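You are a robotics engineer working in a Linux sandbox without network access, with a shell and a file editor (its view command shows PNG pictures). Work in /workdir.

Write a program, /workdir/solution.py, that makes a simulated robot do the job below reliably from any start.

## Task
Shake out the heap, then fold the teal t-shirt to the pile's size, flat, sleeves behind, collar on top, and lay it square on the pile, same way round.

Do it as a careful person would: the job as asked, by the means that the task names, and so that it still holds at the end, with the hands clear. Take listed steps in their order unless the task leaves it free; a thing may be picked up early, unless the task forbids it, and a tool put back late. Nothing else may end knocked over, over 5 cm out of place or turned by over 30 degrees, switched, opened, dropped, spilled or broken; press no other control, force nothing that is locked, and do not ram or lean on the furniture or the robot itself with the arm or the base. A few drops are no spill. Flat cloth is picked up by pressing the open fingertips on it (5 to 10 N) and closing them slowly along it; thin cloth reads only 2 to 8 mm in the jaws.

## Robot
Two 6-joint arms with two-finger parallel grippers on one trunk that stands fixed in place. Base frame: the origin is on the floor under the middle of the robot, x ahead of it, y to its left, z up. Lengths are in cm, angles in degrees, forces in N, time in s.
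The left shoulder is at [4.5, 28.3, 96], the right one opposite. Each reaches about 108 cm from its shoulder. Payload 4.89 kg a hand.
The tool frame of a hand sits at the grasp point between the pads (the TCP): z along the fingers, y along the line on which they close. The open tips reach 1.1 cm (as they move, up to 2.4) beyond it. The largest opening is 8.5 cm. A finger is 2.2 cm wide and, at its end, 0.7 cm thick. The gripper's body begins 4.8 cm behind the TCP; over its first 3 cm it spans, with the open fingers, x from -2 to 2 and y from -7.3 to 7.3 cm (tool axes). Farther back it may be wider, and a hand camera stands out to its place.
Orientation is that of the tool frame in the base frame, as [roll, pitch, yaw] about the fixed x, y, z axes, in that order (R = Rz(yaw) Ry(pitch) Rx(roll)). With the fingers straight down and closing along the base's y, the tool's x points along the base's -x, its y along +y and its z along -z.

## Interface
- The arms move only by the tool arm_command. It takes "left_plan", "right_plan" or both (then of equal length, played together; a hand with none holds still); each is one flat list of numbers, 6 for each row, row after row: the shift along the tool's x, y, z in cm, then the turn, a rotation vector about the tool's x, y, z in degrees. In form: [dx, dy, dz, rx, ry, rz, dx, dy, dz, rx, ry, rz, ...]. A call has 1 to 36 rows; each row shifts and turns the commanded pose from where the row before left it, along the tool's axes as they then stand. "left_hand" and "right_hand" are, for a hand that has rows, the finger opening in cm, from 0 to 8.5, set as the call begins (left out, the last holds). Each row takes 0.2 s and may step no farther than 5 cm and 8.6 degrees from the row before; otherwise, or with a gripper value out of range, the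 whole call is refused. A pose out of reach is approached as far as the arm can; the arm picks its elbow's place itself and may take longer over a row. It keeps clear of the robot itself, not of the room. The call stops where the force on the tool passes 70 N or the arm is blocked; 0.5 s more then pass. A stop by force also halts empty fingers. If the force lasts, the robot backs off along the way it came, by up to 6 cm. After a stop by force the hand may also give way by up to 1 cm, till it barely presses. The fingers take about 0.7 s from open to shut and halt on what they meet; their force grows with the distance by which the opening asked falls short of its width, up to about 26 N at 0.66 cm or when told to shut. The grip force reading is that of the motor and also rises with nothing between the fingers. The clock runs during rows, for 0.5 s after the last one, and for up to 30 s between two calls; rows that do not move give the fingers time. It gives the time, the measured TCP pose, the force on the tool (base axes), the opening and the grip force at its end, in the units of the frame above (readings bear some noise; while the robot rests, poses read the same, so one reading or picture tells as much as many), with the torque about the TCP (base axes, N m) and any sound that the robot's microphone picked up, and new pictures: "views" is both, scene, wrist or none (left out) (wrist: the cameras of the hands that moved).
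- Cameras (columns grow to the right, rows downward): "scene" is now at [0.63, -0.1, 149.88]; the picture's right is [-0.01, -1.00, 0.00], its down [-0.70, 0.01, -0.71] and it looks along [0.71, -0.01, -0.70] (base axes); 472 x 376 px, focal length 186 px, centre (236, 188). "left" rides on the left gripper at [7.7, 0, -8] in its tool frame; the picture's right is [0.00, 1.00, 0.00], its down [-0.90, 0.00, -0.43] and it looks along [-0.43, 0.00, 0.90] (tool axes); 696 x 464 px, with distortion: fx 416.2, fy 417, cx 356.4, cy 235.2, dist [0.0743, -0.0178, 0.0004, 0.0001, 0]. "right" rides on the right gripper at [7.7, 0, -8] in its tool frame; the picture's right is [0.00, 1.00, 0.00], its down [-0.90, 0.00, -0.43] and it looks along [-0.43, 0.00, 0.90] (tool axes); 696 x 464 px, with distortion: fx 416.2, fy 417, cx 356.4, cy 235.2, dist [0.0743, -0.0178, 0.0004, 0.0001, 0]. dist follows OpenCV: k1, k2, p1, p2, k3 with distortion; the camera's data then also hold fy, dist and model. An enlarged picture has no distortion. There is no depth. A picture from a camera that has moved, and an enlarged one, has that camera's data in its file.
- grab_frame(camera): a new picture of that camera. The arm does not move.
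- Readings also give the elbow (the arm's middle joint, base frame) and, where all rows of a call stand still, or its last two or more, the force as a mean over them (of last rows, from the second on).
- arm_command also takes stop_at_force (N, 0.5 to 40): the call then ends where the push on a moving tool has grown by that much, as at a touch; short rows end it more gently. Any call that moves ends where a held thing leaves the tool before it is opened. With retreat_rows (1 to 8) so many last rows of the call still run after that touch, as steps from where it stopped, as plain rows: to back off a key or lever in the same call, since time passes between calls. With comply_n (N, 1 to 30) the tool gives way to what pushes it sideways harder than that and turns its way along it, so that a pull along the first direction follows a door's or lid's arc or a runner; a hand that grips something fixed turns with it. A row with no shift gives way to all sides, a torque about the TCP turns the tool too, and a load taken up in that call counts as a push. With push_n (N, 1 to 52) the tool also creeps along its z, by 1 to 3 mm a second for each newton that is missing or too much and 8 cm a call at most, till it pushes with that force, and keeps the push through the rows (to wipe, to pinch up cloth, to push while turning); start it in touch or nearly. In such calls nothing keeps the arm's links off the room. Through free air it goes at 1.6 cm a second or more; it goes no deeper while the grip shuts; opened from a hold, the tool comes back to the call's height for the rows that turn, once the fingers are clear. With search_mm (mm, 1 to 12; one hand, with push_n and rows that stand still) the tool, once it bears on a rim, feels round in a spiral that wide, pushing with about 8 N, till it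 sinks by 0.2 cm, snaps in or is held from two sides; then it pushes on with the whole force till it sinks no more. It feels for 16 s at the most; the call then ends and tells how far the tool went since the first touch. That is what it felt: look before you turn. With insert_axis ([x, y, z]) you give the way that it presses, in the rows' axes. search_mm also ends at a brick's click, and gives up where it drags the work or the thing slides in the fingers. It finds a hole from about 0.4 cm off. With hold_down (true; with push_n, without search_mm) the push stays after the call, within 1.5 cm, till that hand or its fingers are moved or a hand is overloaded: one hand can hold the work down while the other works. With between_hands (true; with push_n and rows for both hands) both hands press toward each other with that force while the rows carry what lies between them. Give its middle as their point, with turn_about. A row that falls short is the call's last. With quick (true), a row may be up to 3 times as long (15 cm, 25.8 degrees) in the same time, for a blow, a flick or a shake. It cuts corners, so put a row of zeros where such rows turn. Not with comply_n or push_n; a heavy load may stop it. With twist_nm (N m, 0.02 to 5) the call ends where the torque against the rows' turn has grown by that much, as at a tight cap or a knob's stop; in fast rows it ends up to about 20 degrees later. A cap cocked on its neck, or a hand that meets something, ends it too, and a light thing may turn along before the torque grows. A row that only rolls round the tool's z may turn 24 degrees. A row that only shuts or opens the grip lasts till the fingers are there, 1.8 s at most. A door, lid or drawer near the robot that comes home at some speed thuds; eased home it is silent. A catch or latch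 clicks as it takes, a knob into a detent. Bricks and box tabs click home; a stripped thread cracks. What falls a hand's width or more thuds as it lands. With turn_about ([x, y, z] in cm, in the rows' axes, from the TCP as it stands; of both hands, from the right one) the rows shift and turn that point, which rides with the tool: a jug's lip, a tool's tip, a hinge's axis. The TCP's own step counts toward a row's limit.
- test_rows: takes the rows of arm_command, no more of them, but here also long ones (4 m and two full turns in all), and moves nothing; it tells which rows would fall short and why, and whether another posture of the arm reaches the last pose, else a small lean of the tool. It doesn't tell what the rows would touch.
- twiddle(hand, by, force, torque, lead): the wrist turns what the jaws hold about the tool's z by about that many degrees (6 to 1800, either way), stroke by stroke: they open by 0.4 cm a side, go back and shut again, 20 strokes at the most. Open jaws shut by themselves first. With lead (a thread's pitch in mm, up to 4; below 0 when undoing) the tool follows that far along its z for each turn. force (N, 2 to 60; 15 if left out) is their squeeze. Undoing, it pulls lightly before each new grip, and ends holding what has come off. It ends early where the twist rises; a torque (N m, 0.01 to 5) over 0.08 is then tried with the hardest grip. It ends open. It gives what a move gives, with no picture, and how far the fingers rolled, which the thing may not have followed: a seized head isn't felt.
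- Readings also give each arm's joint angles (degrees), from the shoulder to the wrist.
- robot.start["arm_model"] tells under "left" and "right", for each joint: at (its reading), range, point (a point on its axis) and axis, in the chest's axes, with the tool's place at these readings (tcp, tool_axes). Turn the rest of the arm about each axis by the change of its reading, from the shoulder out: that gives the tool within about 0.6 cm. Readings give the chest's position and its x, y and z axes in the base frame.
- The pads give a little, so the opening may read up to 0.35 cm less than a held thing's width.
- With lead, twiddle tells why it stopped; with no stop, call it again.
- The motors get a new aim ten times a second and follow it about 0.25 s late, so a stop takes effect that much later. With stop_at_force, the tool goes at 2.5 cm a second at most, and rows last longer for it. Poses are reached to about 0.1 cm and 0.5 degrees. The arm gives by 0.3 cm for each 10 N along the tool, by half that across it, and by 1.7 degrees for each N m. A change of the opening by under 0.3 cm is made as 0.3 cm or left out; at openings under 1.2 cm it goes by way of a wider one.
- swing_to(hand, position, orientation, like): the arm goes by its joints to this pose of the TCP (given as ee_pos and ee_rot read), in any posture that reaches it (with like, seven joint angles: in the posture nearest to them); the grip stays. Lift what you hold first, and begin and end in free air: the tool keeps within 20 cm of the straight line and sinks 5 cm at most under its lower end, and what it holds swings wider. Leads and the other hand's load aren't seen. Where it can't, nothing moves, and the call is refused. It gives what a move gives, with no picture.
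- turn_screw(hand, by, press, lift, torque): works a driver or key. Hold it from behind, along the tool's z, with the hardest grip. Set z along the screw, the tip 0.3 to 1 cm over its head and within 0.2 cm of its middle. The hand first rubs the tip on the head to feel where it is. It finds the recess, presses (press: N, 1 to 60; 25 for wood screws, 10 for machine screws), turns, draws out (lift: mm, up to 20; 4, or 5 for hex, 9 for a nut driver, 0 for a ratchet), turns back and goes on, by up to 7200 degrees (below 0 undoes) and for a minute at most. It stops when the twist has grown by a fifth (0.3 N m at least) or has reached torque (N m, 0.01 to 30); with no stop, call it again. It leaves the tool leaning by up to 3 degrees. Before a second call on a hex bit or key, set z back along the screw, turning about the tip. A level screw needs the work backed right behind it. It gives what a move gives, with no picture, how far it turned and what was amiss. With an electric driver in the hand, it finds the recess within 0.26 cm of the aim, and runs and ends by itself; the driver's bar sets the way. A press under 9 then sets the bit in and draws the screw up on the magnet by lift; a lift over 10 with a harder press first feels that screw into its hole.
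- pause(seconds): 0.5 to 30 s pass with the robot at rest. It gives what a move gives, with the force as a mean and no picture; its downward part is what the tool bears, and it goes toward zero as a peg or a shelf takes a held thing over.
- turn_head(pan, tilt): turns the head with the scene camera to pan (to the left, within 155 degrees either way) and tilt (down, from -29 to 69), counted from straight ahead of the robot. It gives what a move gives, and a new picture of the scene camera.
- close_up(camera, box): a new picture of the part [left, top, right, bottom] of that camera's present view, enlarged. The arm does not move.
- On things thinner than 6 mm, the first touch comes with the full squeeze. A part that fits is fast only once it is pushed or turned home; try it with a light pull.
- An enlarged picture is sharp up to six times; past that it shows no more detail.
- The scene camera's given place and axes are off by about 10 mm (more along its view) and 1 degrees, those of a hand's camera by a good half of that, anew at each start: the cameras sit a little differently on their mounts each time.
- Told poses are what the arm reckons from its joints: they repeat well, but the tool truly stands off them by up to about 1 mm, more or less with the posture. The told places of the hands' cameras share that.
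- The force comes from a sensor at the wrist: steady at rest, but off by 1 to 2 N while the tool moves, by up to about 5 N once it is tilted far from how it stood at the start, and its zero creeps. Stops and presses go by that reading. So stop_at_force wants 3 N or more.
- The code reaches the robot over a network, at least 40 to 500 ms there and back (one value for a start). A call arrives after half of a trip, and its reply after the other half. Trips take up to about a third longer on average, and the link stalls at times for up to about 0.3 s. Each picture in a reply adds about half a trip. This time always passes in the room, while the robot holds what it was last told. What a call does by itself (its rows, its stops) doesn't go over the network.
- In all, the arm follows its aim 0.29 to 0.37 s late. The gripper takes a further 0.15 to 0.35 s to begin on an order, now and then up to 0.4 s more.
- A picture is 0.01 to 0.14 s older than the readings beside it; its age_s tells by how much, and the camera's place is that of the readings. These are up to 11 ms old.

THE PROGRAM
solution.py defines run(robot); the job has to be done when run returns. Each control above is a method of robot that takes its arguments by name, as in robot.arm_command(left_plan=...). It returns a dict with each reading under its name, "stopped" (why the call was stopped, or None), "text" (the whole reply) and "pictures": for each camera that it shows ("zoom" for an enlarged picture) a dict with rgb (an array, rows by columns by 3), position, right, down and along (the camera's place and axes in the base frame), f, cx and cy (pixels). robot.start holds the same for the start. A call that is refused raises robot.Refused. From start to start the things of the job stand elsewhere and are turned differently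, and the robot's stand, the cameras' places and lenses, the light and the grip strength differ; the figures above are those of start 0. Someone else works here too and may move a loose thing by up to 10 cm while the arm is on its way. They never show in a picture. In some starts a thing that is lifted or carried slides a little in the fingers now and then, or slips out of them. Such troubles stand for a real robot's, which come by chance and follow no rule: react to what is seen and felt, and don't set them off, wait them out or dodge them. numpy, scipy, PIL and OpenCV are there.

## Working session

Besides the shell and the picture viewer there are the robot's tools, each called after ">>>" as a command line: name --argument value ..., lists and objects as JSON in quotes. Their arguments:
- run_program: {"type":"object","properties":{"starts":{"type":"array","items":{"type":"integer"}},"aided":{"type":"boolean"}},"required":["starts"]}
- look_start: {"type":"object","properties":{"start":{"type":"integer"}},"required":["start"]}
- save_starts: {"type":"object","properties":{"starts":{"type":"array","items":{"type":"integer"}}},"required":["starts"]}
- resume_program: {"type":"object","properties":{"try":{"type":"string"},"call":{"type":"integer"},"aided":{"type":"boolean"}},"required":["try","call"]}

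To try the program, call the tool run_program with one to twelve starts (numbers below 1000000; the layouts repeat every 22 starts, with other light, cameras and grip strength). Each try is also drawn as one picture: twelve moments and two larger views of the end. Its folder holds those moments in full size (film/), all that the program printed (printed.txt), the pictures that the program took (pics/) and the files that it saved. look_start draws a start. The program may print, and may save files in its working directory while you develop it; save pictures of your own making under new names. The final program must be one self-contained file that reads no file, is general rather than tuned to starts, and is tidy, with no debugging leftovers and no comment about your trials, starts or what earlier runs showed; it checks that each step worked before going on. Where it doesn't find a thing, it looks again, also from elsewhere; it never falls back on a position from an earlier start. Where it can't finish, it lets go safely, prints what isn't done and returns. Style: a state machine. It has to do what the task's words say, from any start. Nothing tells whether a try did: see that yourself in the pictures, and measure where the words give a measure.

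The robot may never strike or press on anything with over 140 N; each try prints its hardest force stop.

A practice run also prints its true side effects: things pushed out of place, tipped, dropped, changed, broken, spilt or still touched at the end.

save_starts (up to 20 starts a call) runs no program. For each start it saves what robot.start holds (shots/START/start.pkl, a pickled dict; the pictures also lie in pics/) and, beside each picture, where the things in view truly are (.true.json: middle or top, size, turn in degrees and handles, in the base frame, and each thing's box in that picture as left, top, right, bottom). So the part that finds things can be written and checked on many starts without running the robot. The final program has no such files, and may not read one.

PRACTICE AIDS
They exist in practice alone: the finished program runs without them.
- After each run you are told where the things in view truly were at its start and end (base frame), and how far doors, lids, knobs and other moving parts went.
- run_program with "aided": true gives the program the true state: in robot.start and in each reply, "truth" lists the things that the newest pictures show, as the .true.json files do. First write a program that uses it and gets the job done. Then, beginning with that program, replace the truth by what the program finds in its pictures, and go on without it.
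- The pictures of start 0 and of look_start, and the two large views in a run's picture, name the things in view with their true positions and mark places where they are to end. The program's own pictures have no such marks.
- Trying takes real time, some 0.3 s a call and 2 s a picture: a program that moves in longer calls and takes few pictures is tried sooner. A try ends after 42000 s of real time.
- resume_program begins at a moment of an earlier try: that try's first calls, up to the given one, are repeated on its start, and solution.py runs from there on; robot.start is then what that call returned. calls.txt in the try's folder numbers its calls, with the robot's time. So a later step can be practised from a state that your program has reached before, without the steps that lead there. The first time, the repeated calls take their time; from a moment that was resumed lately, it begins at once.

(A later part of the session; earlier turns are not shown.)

View /workdir/pics/m.png

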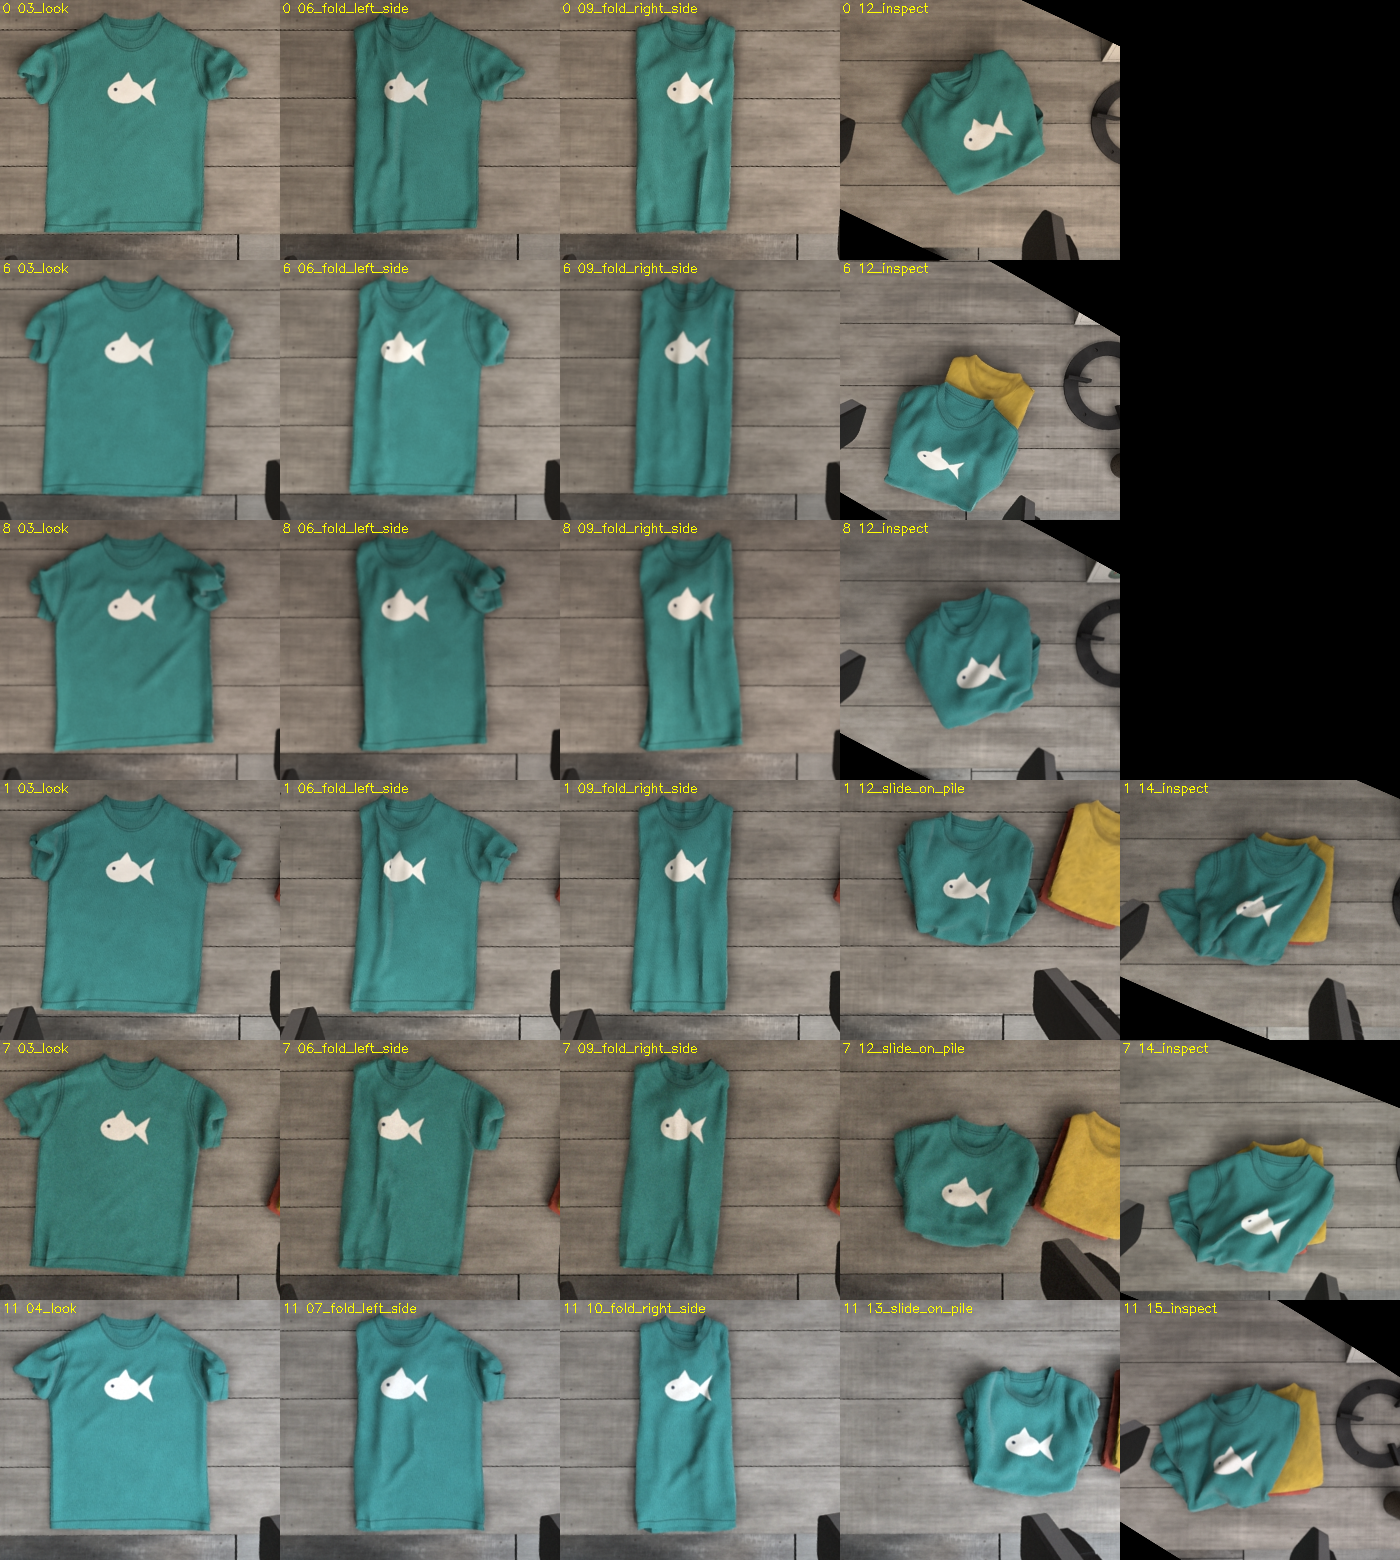

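```bash
cd /workdir; ls runs | tail -30; wc -l dev/*.py; cat dev/main.py
```

```text
014_start12
014_start13
014_start14
014_start15
014_start16
014_start17
014_start18
014_start19
014_start20
014_start21
015_start14
015_start15
015_start20
015_start7
016_start14
016_start15
016_start20
016_start7
017_start0
017_start1
017_start10
017_start11
017_start2
017_start3
017_start4
017_start5
017_start6
017_start7
017_start8
017_start9
    44 dev/dry.py
    22 dev/dry2.py
    29 dev/dry3.py
    11 dev/e1.py
    37 dev/e2.py
    47 dev/e3.py
    53 dev/e4.py
    62 dev/e5.py
    11 dev/e6.py
    66 dev/hooks.py
     3 dev/key.py
   133 dev/lib.py
   167 dev/lib2.py
   837 dev/main.py
   811 dev/main_013.py
   807 dev/main_014.py
    13 dev/mont.py
    12 dev/plans.py
    41 dev/see.py
    16 dev/seq.py
    18 dev/t1.py
    19 dev/t2.py
    49 dev/t3.py
    14 dev/t4.py
    20 dev/t5.py
    14 dev/t6.py
    25 dev/t7.py
    16 dev/tops.py
    13 dev/v1.py
    19 dev/v2.py
    16 dev/v3.py
    31 dev/viz.py
  3476 total
"""Shake out a heaped t-shirt, fold it to the size of a pile and lay it on the pile.

Lengths are in cm and angles in degrees, in the base frame. A hand's pose is
[x, y, z, yaw, lean_x, lean_y]: the place of its shut fingertips, its turn about the
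vertical, and how far the fingers point away from straight down.
"""
import itertools

import cv2
import numpy as np
from scipy.ndimage import gaussian_filter1d, map_coordinates, maximum_filter1d
from scipy.optimize import least_squares
from scipy.spatial.transform import Rotation

HANDS = ("left", "right")
SIDE = {"left": 1, "right": -1}
OTHER = {"left": "right", "right": "left"}

# The arm's build: first axis, offsets of the wrist, and upper arm plus forearm.
ARM_ROOT = {"left": np.array([6.0, 42.0, 96.0]), "right": np.array([6.0, -42.0, 96.0])}
WRIST_ASIDE, WRIST_LINK, TOOL_LENGTH, ARM_LENGTH = 13.35, 10.0, 24.2, 81.6
TIP = 2.4

BITE = 3.0          # opening with which cloth is pinched
INSET = 2.0         # a pinch's distance from the cloth's edge
PRESS = 7           # N on the fingertips while they close
SHOULDER_GRIP = 14.5
TILT = 30
FIRST = (-70, "right")
FINISH = ((4.7, 11), (8, 1.5), (0, 1.3))
SLIDE = False

# Half the outline of a small t-shirt from neck to hem: (toward the collar, sideways).
PATTERN = np.array([(-1.1, 0), (-0.8, 3), (0, 5.2), (-1.5, 6.8), (-4.8, 13.2), (-11.2, 24.8),
                    (-19.2, 19.6), (-18.2, 15.9), (-43.5, 15.3), (-43.5, 0)])
CUFF_TOP, CUFF_LOW, ARMPIT, HEM_CORNER = PATTERN[5:9]


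class Trouble(Exception):
    """A step did not work."""


# ---------------------------------------------------------------- geometry

def unit(v):
    return np.asarray(v, float) / (np.linalg.norm(v) + 1e-9)


def heading(v):
    return float(np.degrees(np.arctan2(v[1], v[0])))


def direction(angle):
    return np.array([np.cos(np.radians(angle)), np.sin(np.radians(angle))])


def wrap(angle):
    return (angle + 180) % 360 - 180


class Frame:
    """A place and a heading on the table; its first axis points to a garment's collar."""

    def __init__(self, origin, angle):
        self.origin, self.angle = np.asarray(origin, float), wrap(angle)
        self.ahead, self.aside = direction(angle), direction(angle + 90)

    def world(self, points):
        return self.origin + np.asarray(points) @ [self.ahead, self.aside]

    def local(self, points):
        return (np.asarray(points) - self.origin) @ np.transpose([self.ahead, self.aside])


def pose(xy, z, yaw=0.0, lean=(0, 0)):
    return np.array([xy[0], xy[1], z, yaw, lean[0], lean[1]], float)


def raised(q, dz):
    return q + [0, 0, dz, 0, 0, 0]


def tool_frame(q):
    """The TCP and the tool's axes at a pose."""
    c, s = direction(q[3])
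    lean = Rotation.from_rotvec([q[5], -q[4], 0], degrees=True).as_matrix()
    axes = lean @ [[-c, -s, 0], [-s, c, 0], [0, 0, -1]]
    return q[:3] - TIP * axes[:, 2], axes


def arm_heading(hand, point):
    d = point[:2] - ARM_ROOT[hand][:2]
    return heading(d) + SIDE[hand] * np.degrees(np.arcsin(WRIST_ASIDE / np.linalg.norm(d)))


def spare_reach(hand, q):
    tcp, axes = tool_frame(q)
    wrist = tcp - TOOL_LENGTH * axes[:, 2]
    out = direction(arm_heading(hand, wrist))
    joint = wrist - WRIST_LINK * unit(np.cross(axes[:, 2], [-out[1], out[0], 0])) - ARM_ROOT[hand]
    return ARM_LENGTH - np.hypot(joint[:2] @ out, joint[2])


def within_reach(hand, q):
    """The pose, leant outward as far as the arm needs to get there."""
    q = q.copy()
    for _ in range(75):
        if spare_reach(hand, q) > 0.6:
            return q
        q[4:] += direction(arm_heading(hand, q))
    raise Trouble(f"the {hand} hand cannot reach {q[:3].round()}")


def pinch_pose(hand, xy, z, closing, other=None):
    """A pose with both fingertips level that closes about along the heading `closing`.

    Where the other hand works close by, at `other`, camera and wrist keep away from it.
    """
    arm, options = arm_heading(hand, xy), []
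    crowded = other is not None and np.linalg.norm(other - xy) < 20
    for off, half_turn in itertools.product(range(-80, 91, 10), (-90, 90)):
        twist = wrap(closing + off + half_turn - arm)
        ahead = direction(arm + twist)
        for lean in sorted(range(-38, 25, 2), key=abs) if abs(twist) < 140 else ():
            q = pose(xy, z, arm + twist, ahead * lean)
            if crowded and (lean < 0 or q[4:] @ unit(other - xy) < 9):
                continue
            if spare_reach(hand, q) > 0.8:
                options.append((abs(off) + 1.5 * abs(lean) + 0.02 * abs(twist), q))
                break
    if not options:
        raise Trouble(f"the {hand} hand cannot pinch at {xy.round()}")
    return min(options, key=lambda option: option[0])[1]


# ---------------------------------------------------------------- arms

class Arms:
    """Moves the hands through poses and keeps their latest readings."""

    def __init__(self, robot):
        self.robot, self.last = robot, dict(robot.start)
        self.yaw = dict.fromkeys(HANDS, 0.0)

    def call(self, name, **arguments):
        try:
            reply = getattr(self.robot, name)(**arguments)
        except self.robot.Refused as refusal:
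            raise Trouble(f"{name} was refused: {refusal}") from refusal
        self.last.update(reply)
        return reply

    def tool(self, hand):
        axes = Rotation.from_euler("xyz", self.last[hand + "_ee_rot"], degrees=True).as_matrix()
        return np.array(self.last[hand + "_ee_pos"], float), axes

    def at(self, hand):
        tcp, axes = self.tool(hand)
        fingers = axes[:, 2]
        lean = unit(fingers[:2]) * np.degrees(np.arccos(np.clip(-fingers[2], -1, 1)))
        upright = Rotation.from_rotvec([-lean[1], lean[0], 0], degrees=True).apply(axes[:, 0])
        self.yaw[hand] += wrap(heading(-upright) - self.yaw[hand])
        return np.array([*(tcp + TIP * fingers), self.yaw[hand], *lean])

    def holds(self, hand):
        return 0.06 < self.last[hand + "_width"] < 2.5

    def play(self, paths, opening=None, **options):
        """Runs one row for each pose of the paths, and checks that the hands got there."""
        length = len(next(iter(paths.values())))
        for first in range(0, length, 36):
            arguments = dict(options)
            for hand, path in paths.items():
                frames = [self.tool(hand)] + [tool_frame(q) for q in path[first:first + 36]]
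                rows = [[*(a.T @ (q - p)), *Rotation.from_matrix(a.T @ b).as_rotvec(degrees=True)]
                        for (p, a), (q, b) in zip(frames, frames[1:])]
                arguments[hand + "_plan"] = np.round(rows, 4).ravel().tolist()
                if opening is not None:
                    arguments[hand + "_hand"] = opening
            stopped = self.call("arm_command", **arguments).get("stopped")
            miss = 0
            for hand, path in paths.items():
                gaps = [np.linalg.norm(self.tool(hand)[0] - tool_frame(q)[0])
                        + np.linalg.norm(self.tool(hand)[1] - tool_frame(q)[1])
                        for q in path[first:first + 36]]
                self.yaw[hand] = path[first + int(np.argmin(gaps))][3]
                miss = max(miss, gaps[-1])
            if stopped or miss > 2:
                raise Trouble(stopped or "a hand fell short of its aim")

    def move(self, ways, step=4.6, quick=False, rest=0, opening=None):
        """Takes each hand through its list of poses, the hands keeping pace with each other."""
        step, turn = (2 * step, 23) if quick else (step, 8.2)
        paths = {hand: [self.at(hand)] for hand in ways}
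        ways = {hand: paths[hand] + list(way) for hand, way in ways.items()}
        for leg in range(1, len(next(iter(ways.values())))):
            count = 1
            while True:
                part = {hand: [within_reach(hand, q) for q in
                               np.linspace(way[leg - 1], way[leg], count + 1)[1:]]
                        for hand, way in ways.items()}
                worst = 0
                for hand in ways:
                    frames = [tool_frame(q) for q in paths[hand][-1:] + part[hand]]
                    for (p, a), (q, b) in zip(frames, frames[1:]):
                        angle = np.degrees(Rotation.from_matrix(a.T @ b).magnitude())
                        worst = max(worst, np.linalg.norm(q - p) / step, angle / turn)
                if worst <= 1 or count > 100:
                    break
                count = max(count + 1, int(count * worst))
            for hand in ways:
                paths[hand] += part[hand] + part[hand][-1:] * quick
        self.play({hand: path[1:] + path[-1:] * rest for hand, path in paths.items()},
                  opening, quick=quick)

    def stay(self, hands, rows=1, opening=None, **options):
        for hand in hands:
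            options[hand + "_plan"] = [0] * 6 * rows
            if opening is not None:
                options[hand + "_hand"] = opening
        self.call("arm_command", **options)

    def check_hold(self, hands):
        for hand in hands:
            if not self.holds(hand):
                raise Trouble(f"the {hand} hand does not hold the cloth")

    def carry(self, ways, **options):
        self.move(ways, **options)
        self.check_hold(ways)

    def pinch(self, poses, thickness=0.3, hover=16):
        """Comes down on the cloth from above, presses on it and closes the fingers."""
        apart = 8 * (len(poses) - 1)
        self.move({hand: [q + [-apart / 2, apart * SIDE[hand], hover + 8, 0, 0, 0], raised(q, hover)]
                   for hand, q in poses.items()}, quick=True, opening=BITE)
        self.move({hand: [raised(q, thickness + 3), raised(q, thickness + 0.5)] for hand, q in poses.items()})
        empty = list(poses)
        for again in range(3):
            if again:
                self.stay(empty, opening=BITE + 0.5 * again)
                self.move({hand: [raised(poses[hand], thickness + dz) for dz in (2, 0.5)] for hand in empty})
            self.stay(empty, 2, push_n=PRESS + again)
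            self.stay(empty, 1, opening=0, push_n=PRESS + again)
            empty = [hand for hand in poses if not self.holds(hand)]
            if not empty:
                break
        self.check_hold(poses)

    def shake(self, hands, depth):
        self.play({hand: [raised(self.at(hand), dz) for dz in (-depth, -depth, 0, 0) * 2]
                   for hand in hands}, quick=True)
        self.check_hold(hands)

    def release(self, hands):
        self.stay(hands, opening=BITE + 0.5)
        self.move({hand: [self.at(hand) - np.r_[back * self.tool(hand)[1][:, 2], 0, 0, 0] for back in (4, 12)]
                   for hand in hands})


# ---------------------------------------------------------------- cameras

def camera_axes(view):
    return np.array([view["right"], view["down"], view["along"]])


def lens(view):
    matrix = [[view["f"], 0, view["cx"]], [0, view.get("fy", view["f"]), view["cy"]], [0, 0, 1]]
    distortion = view.get("dist")
    return np.array(matrix, float), np.zeros(5) if distortion is None else np.array(distortion, float)


def sight_lines(view, pixels):
    """Directions through these pixels, in the camera's axes."""
    flat = cv2.undistortPoints(np.asarray(pixels, float).reshape(-1, 1, 2) + 0.5, *lens(view))
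    return np.c_[flat[:, 0], np.ones(len(flat))]


def remounted(view, mount):
    """The view with its camera turned by mount[:3] and shifted by mount[3:] in its own axes."""
    right, down, along = Rotation.from_rotvec(mount[:3], degrees=True).as_matrix() @ camera_axes(view)
    position = view["position"] + mount[3:] @ camera_axes(view)
    return dict(view, right=right, down=down, along=along, position=position)


def calibrate(views):
    """Finds how the hand cameras sit on their mounts, from spots that several views share.

    Takes (hand, view) pairs; returns each hand's correction and the spots' places.
    """
    sift, spots = cv2.SIFT_create(2500, contrastThreshold=0.01), []
    for _, view in views:
        grey = cv2.GaussianBlur(cv2.cvtColor(view["rgb"], cv2.COLOR_RGB2GRAY), (0, 0), 0.8)
        keys, looks = sift.detectAndCompute(cv2.createCLAHE(2, (6, 6)).apply(grey), None)
        spots.append((sight_lines(view, [key.pt for key in keys]), looks))

    def meet(mounts, i, j, a, b):
        """How far two bundles of sight lines miss each other (px), where, and how far away."""
        one, two = (remounted(views[k][1], mounts.reshape(2, 6)[HANDS.index(views[k][0])])
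                    for k in (i, j))
        a, b, base = a @ camera_axes(one), b @ camera_axes(two), two["position"] - one["position"]
        normal = np.cross(a, b)
        size = np.linalg.norm(normal, axis=1) + 1e-9
        depth = (np.cross(base, b) * normal).sum(1) / size ** 2
        miss = normal @ base / size / np.maximum(depth, 20) * one["f"]
        return miss, one["position"] + a * depth[:, None], depth

    mounts, pairs = np.zeros(12), []
    for i, j in itertools.combinations(range(len(views)), 2):
        matches = [m for m, n in cv2.BFMatcher().knnMatch(spots[i][1], spots[j][1], k=2)
                   if m.distance < 0.75 * n.distance]
        a = spots[i][0][[m.queryIdx for m in matches]]
        b = spots[j][0][[m.trainIdx for m in matches]]
        miss, _, depth = meet(mounts, i, j, a, b)
        good = (abs(miss) < 25) & (depth > 20) & (depth < 200)
        pairs.append((i, j, a[good], b[good]))
    for scale in (5, 1.5, 0.6):
        mounts = least_squares(lambda m: np.concatenate([meet(m, *p)[0] for p in pairs] + [m / 2]),
                               mounts, loss="cauchy", f_scale=scale).x
    places = [place[abs(miss) < 1] for miss, place, _ in (meet(mounts, *p) for p in pairs)]
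    return dict(zip(HANDS, mounts.reshape(2, 6))), np.vstack(places)


class Plan:
    """A picture redrawn as seen from straight above, true to scale at the height z."""

    SCALE, SIZE = 5, np.array([84, 112])

    def __init__(self, view, z):
        self.corner = np.array([88, view["position"][1]]) + self.SIZE / 2
< truncated lines 395-612 >
...top = edge + 0.8
            return
        raise Trouble("the pile is not in sight")

    def free_middle(self, half_width):
        """The y nearest the robot's middle at which something this wide lies clear of the pile."""
        corners = self.pile.world(np.multiply(self.pile_size, [[0.5, 0.5], [-0.5, 0.5], [0.5, -0.5], [-0.5, -0.5]]))
        return float(np.clip(corners[:, 1].max() + half_width + 2, 3, 16))

    # -- states

    def survey(self):
        """Calibrates the hand cameras, and finds the table's top, its front edge and the pile."""
        views = []
        for left, right in ((pose((66, 22), 116), pose((66, -26), 116)),
                            (pose((78, 26), 116, -90), pose((78, -30), 116, 90))):
            self.arms.move({"left": [left], "right": [right]}, quick=True, rest=1, opening=8.5)
            views += [(hand, self.picture(hand)) for hand in HANDS]
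        self.go_overhead()
        views += [(hand, self.picture(hand)) for hand in HANDS]
        mounts, spots = calibrate(views)
        heights = spots[spots[:, 2] > 40, 2]
        if len(heights) < 60:
            raise Trouble("the table is not in sight")
        level = max(heights, key=lambda z: (abs(heights - z) < 0.4).sum())
        on_top = spots[abs(spots[:, 2] - level) < 0.6]
        self.mounts, self.table = mounts, float(np.median(on_top[:, 2]))
        self.front = float(np.percentile(on_top[:, 0], 1)) - 1.8
        self.see_pile()
        return self.look

    def look(self):
        """Sees how the shirt lies and picks the step that brings it nearer to lying face down."""
        shape = self.see_shirt()
        face_up = shape.shows_print()
        self.corner = None
        if shape.area > 750:
            misfit, self.frame = shape.fit(BODY)
            if misfit < 0.6 and shape.area > 1250 and abs(self.frame.angle) < 25:
                return self.fold_left_side
            (misfit, self.frame), side = min(((shape.fit(YOKE[s]), s) for s in (1, -1)),
                                             key=lambda fit: fit[0][0])
            if misfit < 0.45:
                if self.frame.aside[1] > 0.5:
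                    return self.lay_by_shoulders
                self.corner = (self.frame.world(CUFF_TOP * [1, side]),
                               "left" if side > 0 else "right")
        return self.shake_out

    def first_corner(self):
        """The corner to lift a shirt by, the way it points, and the hand for it."""
        corners = self.shape.corners()
        if self.corner:
            place, hand = self.corner
            return *min(corners, key=lambda c: np.linalg.norm(c[0] - place)), hand
        if self.shape.area < 400:
            return *max(corners, key=lambda c: c[0] @ direction(FIRST[0])), FIRST[1]
        point, out = max(corners, key=lambda c: c[0][0])
        return point, out, "left" if point[1] > 0 else "right"

    def shake_out(self):
        """Hangs the shirt by a corner, takes its lowest one too, shakes it and lays it down."""
        arms, table = self.arms, self.table
        point, out, first = self.first_corner()
        second, side = OTHER[first], SIDE[first]
        self.last_lay = None
        grip = pinch_pose(first, point - 1.7 * out, table, heading(out) + 90)
        self.park(second)
        arms.pinch({first: grip})
        top = pose((81, 3), table + 57, grip[3])
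        arms.carry({first: [raised(grip, 15), top]})
        arms.shake([first], 12)

        length = self.hanging_length(top)
        touch = pose(top, min(top[2], table + length), grip[3])
        aside = pose((self.front + 4, 35 if side > 0 else -21), touch[2] - 19 - 4 * (side > 0), grip[3])
        watch = pose((self.front + 4, 3 - 8 * side), table + 30)
        arms.move({first: [touch, aside], second: [arms.at(second), watch]}, step=3.5, opening=None)
        arms.check_hold([first])
        tail = find_shirt(self.picture(second), table + 0.4)
        if not tail:
            raise Trouble("the shirt's lower end is not in sight")
        point, out = max(tail.corners(), key=lambda c: c[0] @ (touch - aside)[:2])
        arms.pinch({second: pinch_pose(second, point - 1.7 * out, table, heading(out) + 90)})

        yaws = {hand: arms.at(hand)[3] for hand in HANDS}
        middle = self.free_middle(20)

        def pair(x, span, height):
            return {h: pose((x, middle + SIDE[h] * span / 2), table + height, yaws[h]) for h in HANDS}

        span = length - 8
        arms.carry({first: [arms.at(first), pair(78, span, 42)[first]],
                    second: [raised(arms.at(second), 14), pair(78, span, 42)[second]]})
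        while span < 56 and arms.last["right_ft_force"][1] - arms.last["left_ft_force"][1] < 3:
            span += 2.5
            arms.carry({hand: [q] for hand, q in pair(78, span, 42).items()})
        arms.shake(HANDS, 8)
        way = [pair(self.front + dx, span - 1, dz) for dx, dz in ((36, 32), (11, 7), (2, 1.5))]
        arms.carry({hand: [step[hand] for step in way] for hand in HANDS}, step=3.5)
        arms.release(HANDS)
        return self.look

    def hanging_length(self, top):
        """How far the shirt hangs below the fingertips, as the head camera sees it."""
        view = self.arms.call("grab_frame", camera="scene")["pictures"]["scene"]
        below = lens(view)[0] @ camera_axes(view) @ (raised(top, -18)[:3] - view["position"])
        found = [blob for blob in blobs(teal(view["rgb"]))
                 if cv2.pointPolygonTest(blob, tuple(below[:2] / below[2]), True) > -12]
        if not found:
            raise Trouble("the hanging shirt is not in sight")
        lines = sight_lines(view, found[0][:, 0]) @ camera_axes(view)
        lowest = (lines[:, 2] / lines[:, 0]).min() * (top[0] - view["position"][0]) + view["position"][2]
        return float(np.clip(top[2] - lowest, 36, 54))

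    def spread(self, spots, outs, length, start, end):
        """Lifts the shirt at two spots of its edge, shakes it and draws it from x=start to x=end."""
        arms, table = self.arms, self.table
        points = [self.shape.inside(self.frame.world(p), out) for p, out in zip(spots, outs)]
        order = np.argsort([-p[1] for p in points])
        grips = {hand: pinch_pose(hand, points[i], table, heading(outs[i]), points[1 - i])
                 for hand, i in zip(HANDS, order)}
        line = (grips["left"] - grips["right"])[:2]
        span, turn, middle = np.linalg.norm(line) + 0.3, 90 - heading(line), max(12, self.free_middle(23))
        arms.pinch(grips)

        def pair(x, height):
            return {h: pose((x, middle + SIDE[h] * span / 2), table + height, grips[h][3] + turn)
                    for h in HANDS}

        high = pair(74, length + 9)
        arms.carry({hand: [raised(grips[hand], 12), high[hand]] for hand in HANDS})
        arms.shake(HANDS, 8)
        ahead = np.sign(end - start)
        way = [pair(start, length + 2), pair(start + 7 * ahead, length - 2),
               *(pair(end - back, height) for back, height in FINISH)]
        arms.carry({hand: [step[hand] for step in way] for hand in HANDS}, step=3.5)
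        arms.release(HANDS)
        return self.look

    def lay_by_shoulders(self):
        """Draws the shirt away from the robot by its shoulders, which leaves it face down."""
        self.last_lay = "shoulders"
        drop = np.interp(SHOULDER_GRIP, PATTERN[:6, 1], PATTERN[:6, 0])
        spots = [(drop, s * SHOULDER_GRIP) for s in (1, -1)]
        outs = [direction(self.frame.angle + s * 25) for s in (1, -1)]
        length = drop - HEM_CORNER[0] - INSET - BITE / 2
        return self.spread(spots, outs, length, self.front - 4, self.front + 2.5 + length)

    def fold_side(self, side):
        """Lifts a side by its crease till the sleeve hangs free, and lays it down over the sleeve."""
        arms, frame = self.arms, self.frame
        half, out = self.pile_size[1] / 2 + 0.4, side * frame.aside
        grips = {hand: pinch_pose(hand, frame.world((x, side * half)), self.table, heading(out))
                 for hand, x in zip(HANDS, (-7.5, HEM_CORNER[0] + 2.7))}
        arms.pinch(grips, hover=8)
        tilts = dict.fromkeys(HANDS, min(TILT, 12)) if side > 0 else {"left": 0, "right": TILT}

        def through(*steps):
            return {hand: [pose(grip[:2] - inward * out, self.table + height + 0.025 * share * tilts[hand], grip[3],
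                                grip[4:] - share * tilts[hand] * out) for inward, height, share in steps]
                    for hand, grip in grips.items()}

        arms.carry(through((1.9, 7.2, 0), (6.4, 13, 0), (14.3, 17, 0)), step=3, rest=2)
        arms.carry(through((13.9, 14, 0.2), (6.2, 4.6, 1), (2.8, 2.2, 1), (0.2, 1.0, 1)), step=2)
        arms.release(HANDS)
        self.park("right")

    def fold_left_side(self):
        self.fold_side(1)
        misfit, self.frame = self.see_shirt(0.6).fit(FLANK)
        outermost = self.frame.local(self.shape.rim)[:, 1].max()
        if misfit > 0.9 or abs(outermost - self.pile_size[1] / 2) > 2:
            raise Trouble("the first side did not fold as it should")
        return self.fold_right_side

    def fold_right_side(self):
        self.fold_side(-1)
        self.frame, length, width = self.see_shirt(0.8).box(self.frame.angle)
        if length < 37 or abs(width - self.pile_size[1]) > 2.5:
            raise Trouble("the second side did not fold as it should")
        return self.fold_in_half

    def pair_at(self, frame, spots, z, grips, turn, tilt=0):
        """The poses that bring two pinches to these spots of a frame."""
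        return {hand: pose(frame.world(spot), z, grips[hand][3] + turn,
                           Frame((0, 0), turn).world(grips[hand][4:]) + tilt * frame.ahead)
                for hand, spot in zip(HANDS, spots)}

    def carry_through(self, pairs, **options):
        self.arms.carry({hand: [pair[hand] for pair in pairs] for hand in HANDS}, **options)

    def fold_in_half(self):
        """Lifts the strip across its middle and lays it down with the collar's half on top."""
        arms, frame = self.arms, self.frame
        self.see_pile()
        length = self.pile_size[0] + 0.9
        line = frame.local(self.shape.rim)[:, 0].max() - length - 0.4
        points = [self.shape.inside(frame.world((line, 9 * side)), side * frame.aside) for side in (1, -1)]
        grips = {hand: pinch_pose(hand, points[i], self.table, frame.angle, points[1 - i])
                 for i, hand in enumerate(HANDS)}
        half = np.linalg.norm(points[0] - points[1]) / 2 + 0.1
        arms.pinch(grips, 0.6, hover=8)
        hang = length + 0.4 - BITE / 2
        target, level = self.pile, self.pile_top
        if SLIDE:
            target, level = Frame((max(78, self.pile.origin[0] - 3), self.pile.origin[1] + 26), self.pile.angle / 2), self.table
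        far = target.world((length / 2, half)) - ARM_ROOT["left"][:2]
        target = Frame(target.origin - unit(far) * max(0, np.linalg.norm(far) - 108.5), target.angle)
        start = Frame(np.mean(points, axis=0), frame.angle)

        def over(place, x, z, tilt=0):
            return self.pair_at(place, [(x, half), (x, -half)], z, grips, wrap(place.angle - frame.angle), tilt)

        end = length / 2 - hang
        self.carry_through([over(start, 2, self.table + 9), over(start, 7, self.table + 17),
                            over(start, 9, level + hang + 3), over(target, length / 2, level + hang + 3, 10)],
                           step=3, rest=3)
        self.carry_through([over(target, end + ahead, level + height, tilt) for ahead, height, tilt in
                            ((hang, hang + 0.3, 10), (hang - 3.5, hang - 1.8, 10), (4, 5.5, 25), (0, 2, 25))], step=2)
        arms.release(HANDS)
        self.frame = target
        return self.slide_on_pile if SLIDE else self.inspect

    def slide_on_pile(self):
        arms = self.arms
        frame, length, width = self.see_shirt(1.2).box(self.frame.angle)
        self.frame = frame
        points = [self.shape.inside(frame.world((x, -width / 2)), -frame.aside) for x in (2.7 - length / 2, length / 2 - 5.5)]
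        grips = {"left": pose(points[0], self.table, frame.angle, 28 * frame.ahead),
                 "right": pinch_pose("right", points[1], self.table, frame.angle + 90)}
        spots = frame.local(points)
        arms.pinch(grips, 1.4, hover=10)
        target = self.pile
        while np.linalg.norm(target.world(spots[0]) - ARM_ROOT["left"][:2]) > 107.5:
            target = Frame(target.origin + 0.3 * target.aside, target.angle)
        turn = wrap(target.angle - frame.angle)
        grips["left"][4:] = 18 * frame.ahead - 15 * frame.aside
        self.carry_through([self.pair_at(frame, spots + [0, 1], self.pile_top + 3, grips, 0),
                            self.pair_at(target, spots + [0, 6], self.pile_top + 3, grips, turn),
                            self.pair_at(target, spots, self.pile_top + 1.6, grips, turn)], step=2)
        arms.release(HANDS)
        return self.inspect

    def inspect(self):
        self.park("left")
        self.arms.move({"right": [self.overhead("right", self.pile.origin, self.table + 42)]},
                       quick=True, rest=1, opening=8.5)
        self.shape = find_shirt(self.picture("right"), self.pile_top + 0.8)
        self.frame, *size = self.shape.box(self.pile.angle)
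        self.nudges += 1
        if np.linalg.norm(self.frame.origin - self.pile.origin) > 1.3 and self.nudges < 3:
            return self.nudge
        return None

    def nudge(self):
        """Draws the packet to its place on the pile."""
        arms, frame = self.arms, self.frame
        out = unit(self.pile.origin - frame.origin)
        local = frame.local(frame.origin + out)
        spot = local / max(local[0] / 6, -local[0] / 8.8, abs(local[1]) / 6.8)
        grip = pinch_pose("right", frame.world(spot), self.pile_top, heading(out))
        arms.pinch({"right": grip}, 1.4, hover=10)
        end = pose(self.pile.world(spot), self.pile_top + 1.4, grip[3] + wrap(self.pile.angle - frame.angle), grip[4:])
        arms.carry({"right": [raised(grip, 1.4), end]}, step=1.5)
        arms.release(["right"])
        return self.inspect

    def let_go(self):
        """Sets down what the hands hold, and lifts them clear."""
        arms = self.arms
        holding = [hand for hand in HANDS if arms.holds(hand)]
        if holding and max(arms.at(hand)[2] for hand in holding) > self.table + 14:
            arms.move({h: [pose((78, 8 + 8 * SIDE[h]), self.table + 14, arms.at(h)[3])] if h in holding
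                       else [pose((54, 36 * SIDE[h]), self.table + 32, arms.at(h)[3])] for h in HANDS})
        arms.release(HANDS)


def run(robot):
    job = Job(robot)
    state = job.survey
    for _ in range(40):
        try:
            state = state()
        except Trouble as trouble:
            print(trouble)
            job.let_go()
            state = job.look
        if state is None:
            return
```

```bash
cd /workdir; sed -n 315,545p dev/main.py
```

```text
        good = (abs(miss) < 25) & (depth > 20) & (depth < 200)
        pairs.append((i, j, a[good], b[good]))
    for scale in (5, 1.5, 0.6):
        mounts = least_squares(lambda m: np.concatenate([meet(m, *p)[0] for p in pairs] + [m / 2]),
                               mounts, loss="cauchy", f_scale=scale).x
    places = [place[abs(miss) < 1] for miss, place, _ in (meet(mounts, *p) for p in pairs)]
    return dict(zip(HANDS, mounts.reshape(2, 6))), np.vstack(places)


class Plan:
    """A picture redrawn as seen from straight above, true to scale at the height z."""

    SCALE, SIZE = 5, np.array([84, 112])

    def __init__(self, view, z):
        self.corner = np.array([88, view["position"][1]]) + self.SIZE / 2
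        xy = self.place(np.moveaxis(np.indices(self.SIZE * self.SCALE), 0, -1))
        seen = (np.dstack([xy, np.full(xy.shape[:2], z)]) - view["position"]) @ camera_axes(view).T
        x, y = np.moveaxis(seen[..., :2] / np.maximum(seen[..., 2:], 1), -1, 0)
        matrix, (k1, k2, p1, p2, k3) = lens(view)
        r = np.minimum(x * x + y * y, 2)
        gain = 1 + k1 * r + k2 * r ** 2 + k3 * r ** 3
        u = matrix[0, 2] + matrix[0, 0] * (x * gain + 2 * p1 * x * y + p2 * (r + 2 * x * x))
        v = matrix[1, 2] + matrix[1, 1] * (y * gain + 2 * p2 * x * y + p1 * (r + 2 * y * y))
        self.rgb = cv2.remap(view["rgb"], np.float32(u - 0.5), np.float32(v - 0.5), cv2.INTER_LINEAR)

    def place(self, cells):
        return self.corner - (np.asarray(cells) + 0.5) / self.SCALE

    def cell(self, points):
        return (self.corner - points) * self.SCALE - 0.5


def teal(rgb):
    r, g, b = np.moveaxis(cv2.GaussianBlur(rgb, (0, 0), 0.8).astype(np.float32), -1, 0)
    return (g - r > 0.22 * g + 3) & (b - r > 0.12 * g) & (b < 1.15 * g) & (b > 0.62 * g)


def blobs(mask):
    """The outlines of a mask's patches, the largest first."""
    clean = cv2.morphologyEx(mask.astype(np.uint8), cv2.MORPH_OPEN, np.ones((3, 3), np.uint8))
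    found = cv2.findContours(clean, cv2.RETR_EXTERNAL, cv2.CHAIN_APPROX_NONE)[0]
    return sorted(found, key=cv2.contourArea, reverse=True)


def resampled(line, step):
    run = np.r_[0, np.cumsum(np.linalg.norm(np.diff(line, axis=0), axis=1))]
    return np.stack([np.interp(np.arange(0, run[-1], step), run, c) for c in line.T], 1)


# ---------------------------------------------------------------- garments

def pattern_rim():
    """Points round the whole pattern, and the outward direction at each."""
    points = resampled(np.vstack([PATTERN, PATTERN[-2::-1] * [1, -1]]), 0.8)
    along = np.roll(points, -1, 0) - np.roll(points, 1, 0)
    return points, along[:, ::-1] * [1, -1] / np.linalg.norm(along, axis=1, keepdims=True)


RIM, RIM_OUT = pattern_rim()
WHOLE = np.ones(len(RIM), bool)
BODY = (RIM[:, 0] < -22) | (abs(RIM[:, 1]) < 12)
YOKE = {s: (RIM[:, 0] > -20) & (s * RIM[:, 1] > -13) & ((RIM[:, 0] > -6) | (s * RIM[:, 1] > 0))
        for s in (1, -1)}
FLANK = BODY & (RIM[:, 1] < np.where(RIM[:, 0] > -20, 6, 0))


class Shape:
    """A garment's outline in a plan."""

    STEP = 0.25

    def __init__(self, plan, blob):
        self.plan = plan
        self.mask = cv2.drawContours(np.zeros(plan.rgb.shape[:2], np.uint8), [blob], 0, 1, -1)
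        self.inner = plan.place(np.argwhere(self.mask))
        self.area, self.middle = len(self.inner) / plan.SCALE ** 2, self.inner.mean(0)
        inside, outside = (cv2.distanceTransform(m, cv2.DIST_L2, 5) for m in (self.mask, 1 - self.mask))
        self.depths = np.where(self.mask, inside - 0.5, 0.5 - outside) / plan.SCALE
        rim = gaussian_filter1d(plan.place(blob[:, 0, ::-1]), 1.5, axis=0, mode="wrap")
        self.rim = resampled(np.vstack([rim, rim[:1]]), self.STEP)
        if cv2.contourArea(np.float32(self.rim), oriented=True) < 0:
            self.rim = self.rim[::-1]

    def depth(self, points):
        """How far inside the outline the points lie."""
        cells = np.moveaxis(self.plan.cell(np.atleast_2d(points)), -1, 0)
        return map_coordinates(self.depths, cells, order=1, mode="nearest")

    def corners(self):
        """The outline's sharp points, each with the direction in which it points."""
        n = int(3 / self.STEP)
        a, b = self.rim - np.roll(self.rim, n, 0), np.roll(self.rim, -n, 0) - self.rim
        turn = np.degrees(np.arctan2(a[:, 0] * b[:, 1] - a[:, 1] * b[:, 0], (a * b).sum(1)))
        sharp = (turn >= min(40, turn.max())) & (turn == maximum_filter1d(turn, 2 * n, mode="wrap"))
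        return [(self.rim[i], unit(unit(a[i]) - unit(b[i]))) for i in np.flatnonzero(sharp)]

    def inside(self, point, out):
        """The place for a pinch at the edge that faces `out` near `point`."""
        line = point + np.outer(np.arange(5, -8, -0.1), out)
        deep = np.flatnonzero(self.depth(line) > 0)
        if not len(deep):
            raise Trouble("an edge of the shirt is not where it should be")
        return line[deep[0]] - INSET * out

    def fit(self, part):
        """Lays a part of the pattern on the outline; returns the mean misfit and the frame."""
        points = np.vstack([RIM[part], RIM[part] - 1.5 * RIM_OUT[part]])
        wanted = np.repeat([0, 1.4], part.sum())

        def misfit(x):
            return self.depth(Frame(x[:2], x[2]).world(points)) - wanted

        def cost(x):
            return np.minimum(abs(misfit(x)), 3).mean()

        anchors = [p * [1, s] for p in (CUFF_TOP, HEM_CORNER) for s in (1, -1)
                   if np.linalg.norm(RIM[part] - p * [1, s], axis=1).min() < 1]
        seeds = [[*Frame(corner, angle).world(-anchor), angle] for corner, _ in self.corners()
                 for anchor in anchors for angle in range(0, 360, 8)]
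        best = min((least_squares(misfit, seed, loss="cauchy", f_scale=0.6, diff_step=1e-4).x
                    for seed in sorted(seeds, key=cost)[:4]), key=cost)
        return cost(best), Frame(best[:2], best[2])

    def shows_print(self):
        """Whether the print that marks the shirt's front is in sight."""
        rgb = self.plan.rgb.astype(float)
        cloth = np.median(rgb[self.mask > 0], axis=0)
        pale = (self.depths > 0.8) & (rgb[..., 0] > cloth[1]) & (rgb[..., 2] > cloth[1])
        return pale.sum() / self.plan.SCALE ** 2 > 1

    def box(self, toward=None):
        """Frame, length and width of a folded garment; its collar end has the blunter corners."""
        def lopsided(angle):
            frame = Frame(self.middle, angle)
            return abs(self.depth(frame.world(frame.local(self.rim) * [1, -1]))).mean()

        _, size, angle = cv2.minAreaRect(np.float32(self.rim))
        angle = toward if toward is not None else angle + 90 * (size[1] > size[0])
        frame = Frame(self.middle, min(angle + np.arange(-12, 12.1, 0.5), key=lopsided))
        low, high = frame.local(self.rim).min(0), frame.local(self.rim).max(0)
        middle = (low + high) / 2
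        turned = toward is None and middle[0] < 0
        return Frame(frame.world(middle), frame.angle + 180 * turned), *(high - low)


def find_shirt(view, z):
    plan = Plan(view, z)
    found = blobs(teal(plan.rgb))
    if not found or cv2.contourArea(found[0]) < 80 * plan.SCALE ** 2:
        return None
    return Shape(plan, found[0])


def find_pile(view, z):
    """The top shirt of the pile: a plain, strongly coloured oblong."""
    plan = Plan(view, z)
    hue, saturation, value = np.moveaxis(
        cv2.cvtColor(cv2.GaussianBlur(plan.rgb, (0, 0), 0.8), cv2.COLOR_RGB2HSV).astype(int), -1, 0)
    coloured = (saturation > 125) & (value > 45) & ~teal(plan.rgb)
    for blob in blobs(coloured)[:4]:
        if cv2.contourArea(blob) > 200 * plan.SCALE ** 2:
            patch = Shape(plan, blob).mask > 0
            same = abs((hue - np.median(hue[patch]) + 90) % 180 - 90) < 7
            for top in blobs(coloured & patch & same)[:1]:
                shape = Shape(plan, top)
                _, length, width = shape.box()
                if shape.area > max(200, 0.82 * length * width) and 1.05 < length / width < 1.5:
                    return shape
    return None


# ---------------------------------------------------------------- the job

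class Job:
    """The state machine: each state does one step, checks it and returns the next state."""

    def __init__(self, robot):
        self.arms = Arms(robot)
        self.mounts = self.table = self.front = None
        self.pile = self.pile_size = self.pile_top = None
        self.shape = self.frame = self.corner = self.last_lay = None
        self.nudges = 0

    # -- looking

    @staticmethod
    def overhead(hand, xy, z):
        """The pose from which the hand's camera looks straight down at xy."""
        yaw = arm_heading(hand, np.array(xy)) - 158 * SIDE[hand]
        return pose(xy + 2.5 * direction(yaw), z, yaw, -25 * direction(yaw))

    def picture(self, hand):
        view = self.arms.call("grab_frame", camera=hand)["pictures"][hand]
        return remounted(view, self.mounts[hand]) if self.mounts else view

    def go_overhead(self):
        self.arms.move({"left": [self.overhead("left", (78, 11), 128)],
                        "right": [self.overhead("right", (78, -30), 128)]},
                       quick=True, rest=1, opening=8.5)

    def park(self, hand):
        self.arms.move({hand: [pose((54, 36 * SIDE[hand]), self.table + 32)]}, quick=True)

    def see_shirt(self, height=0.4):
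        self.go_overhead()
        for hand in HANDS:
            self.shape = find_shirt(self.picture(hand), self.table + height)
            if self.shape:
                return self.shape
        raise Trouble("the shirt is not in sight")

    def see_pile(self):
        """Measures the pile from two heights; the two views agree only at its own height."""
        for spot in ((78, -30), (76, -48), (80, -12)):
            self.arms.move({"right": [self.overhead("right", spot, 128)]}, quick=True, opening=8.5)
            far = self.picture("right")
            rough = find_pile(far, self.table + 3)
            if not rough:
                continue
            self.arms.move({"right": [self.overhead("right", rough.middle, self.table + 34)]},
                           quick=True, rest=1)
            near = self.picture("right")
            close = find_pile(near, self.table + 3)
            if not close:
                continue
            eyes = [view["position"] for view in (far, near)]
            rates = [np.r_[s.middle - eye[:2], 2 * np.sqrt(s.area)] / (eye[2] - self.table - 3)
                     for s, eye in zip((rough, close), eyes)]
            gap = np.r_[rough.middle - close.middle, 2 * (np.sqrt(rough.area) - np.sqrt(close.area))]
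            change = rates[0] - rates[1]
```

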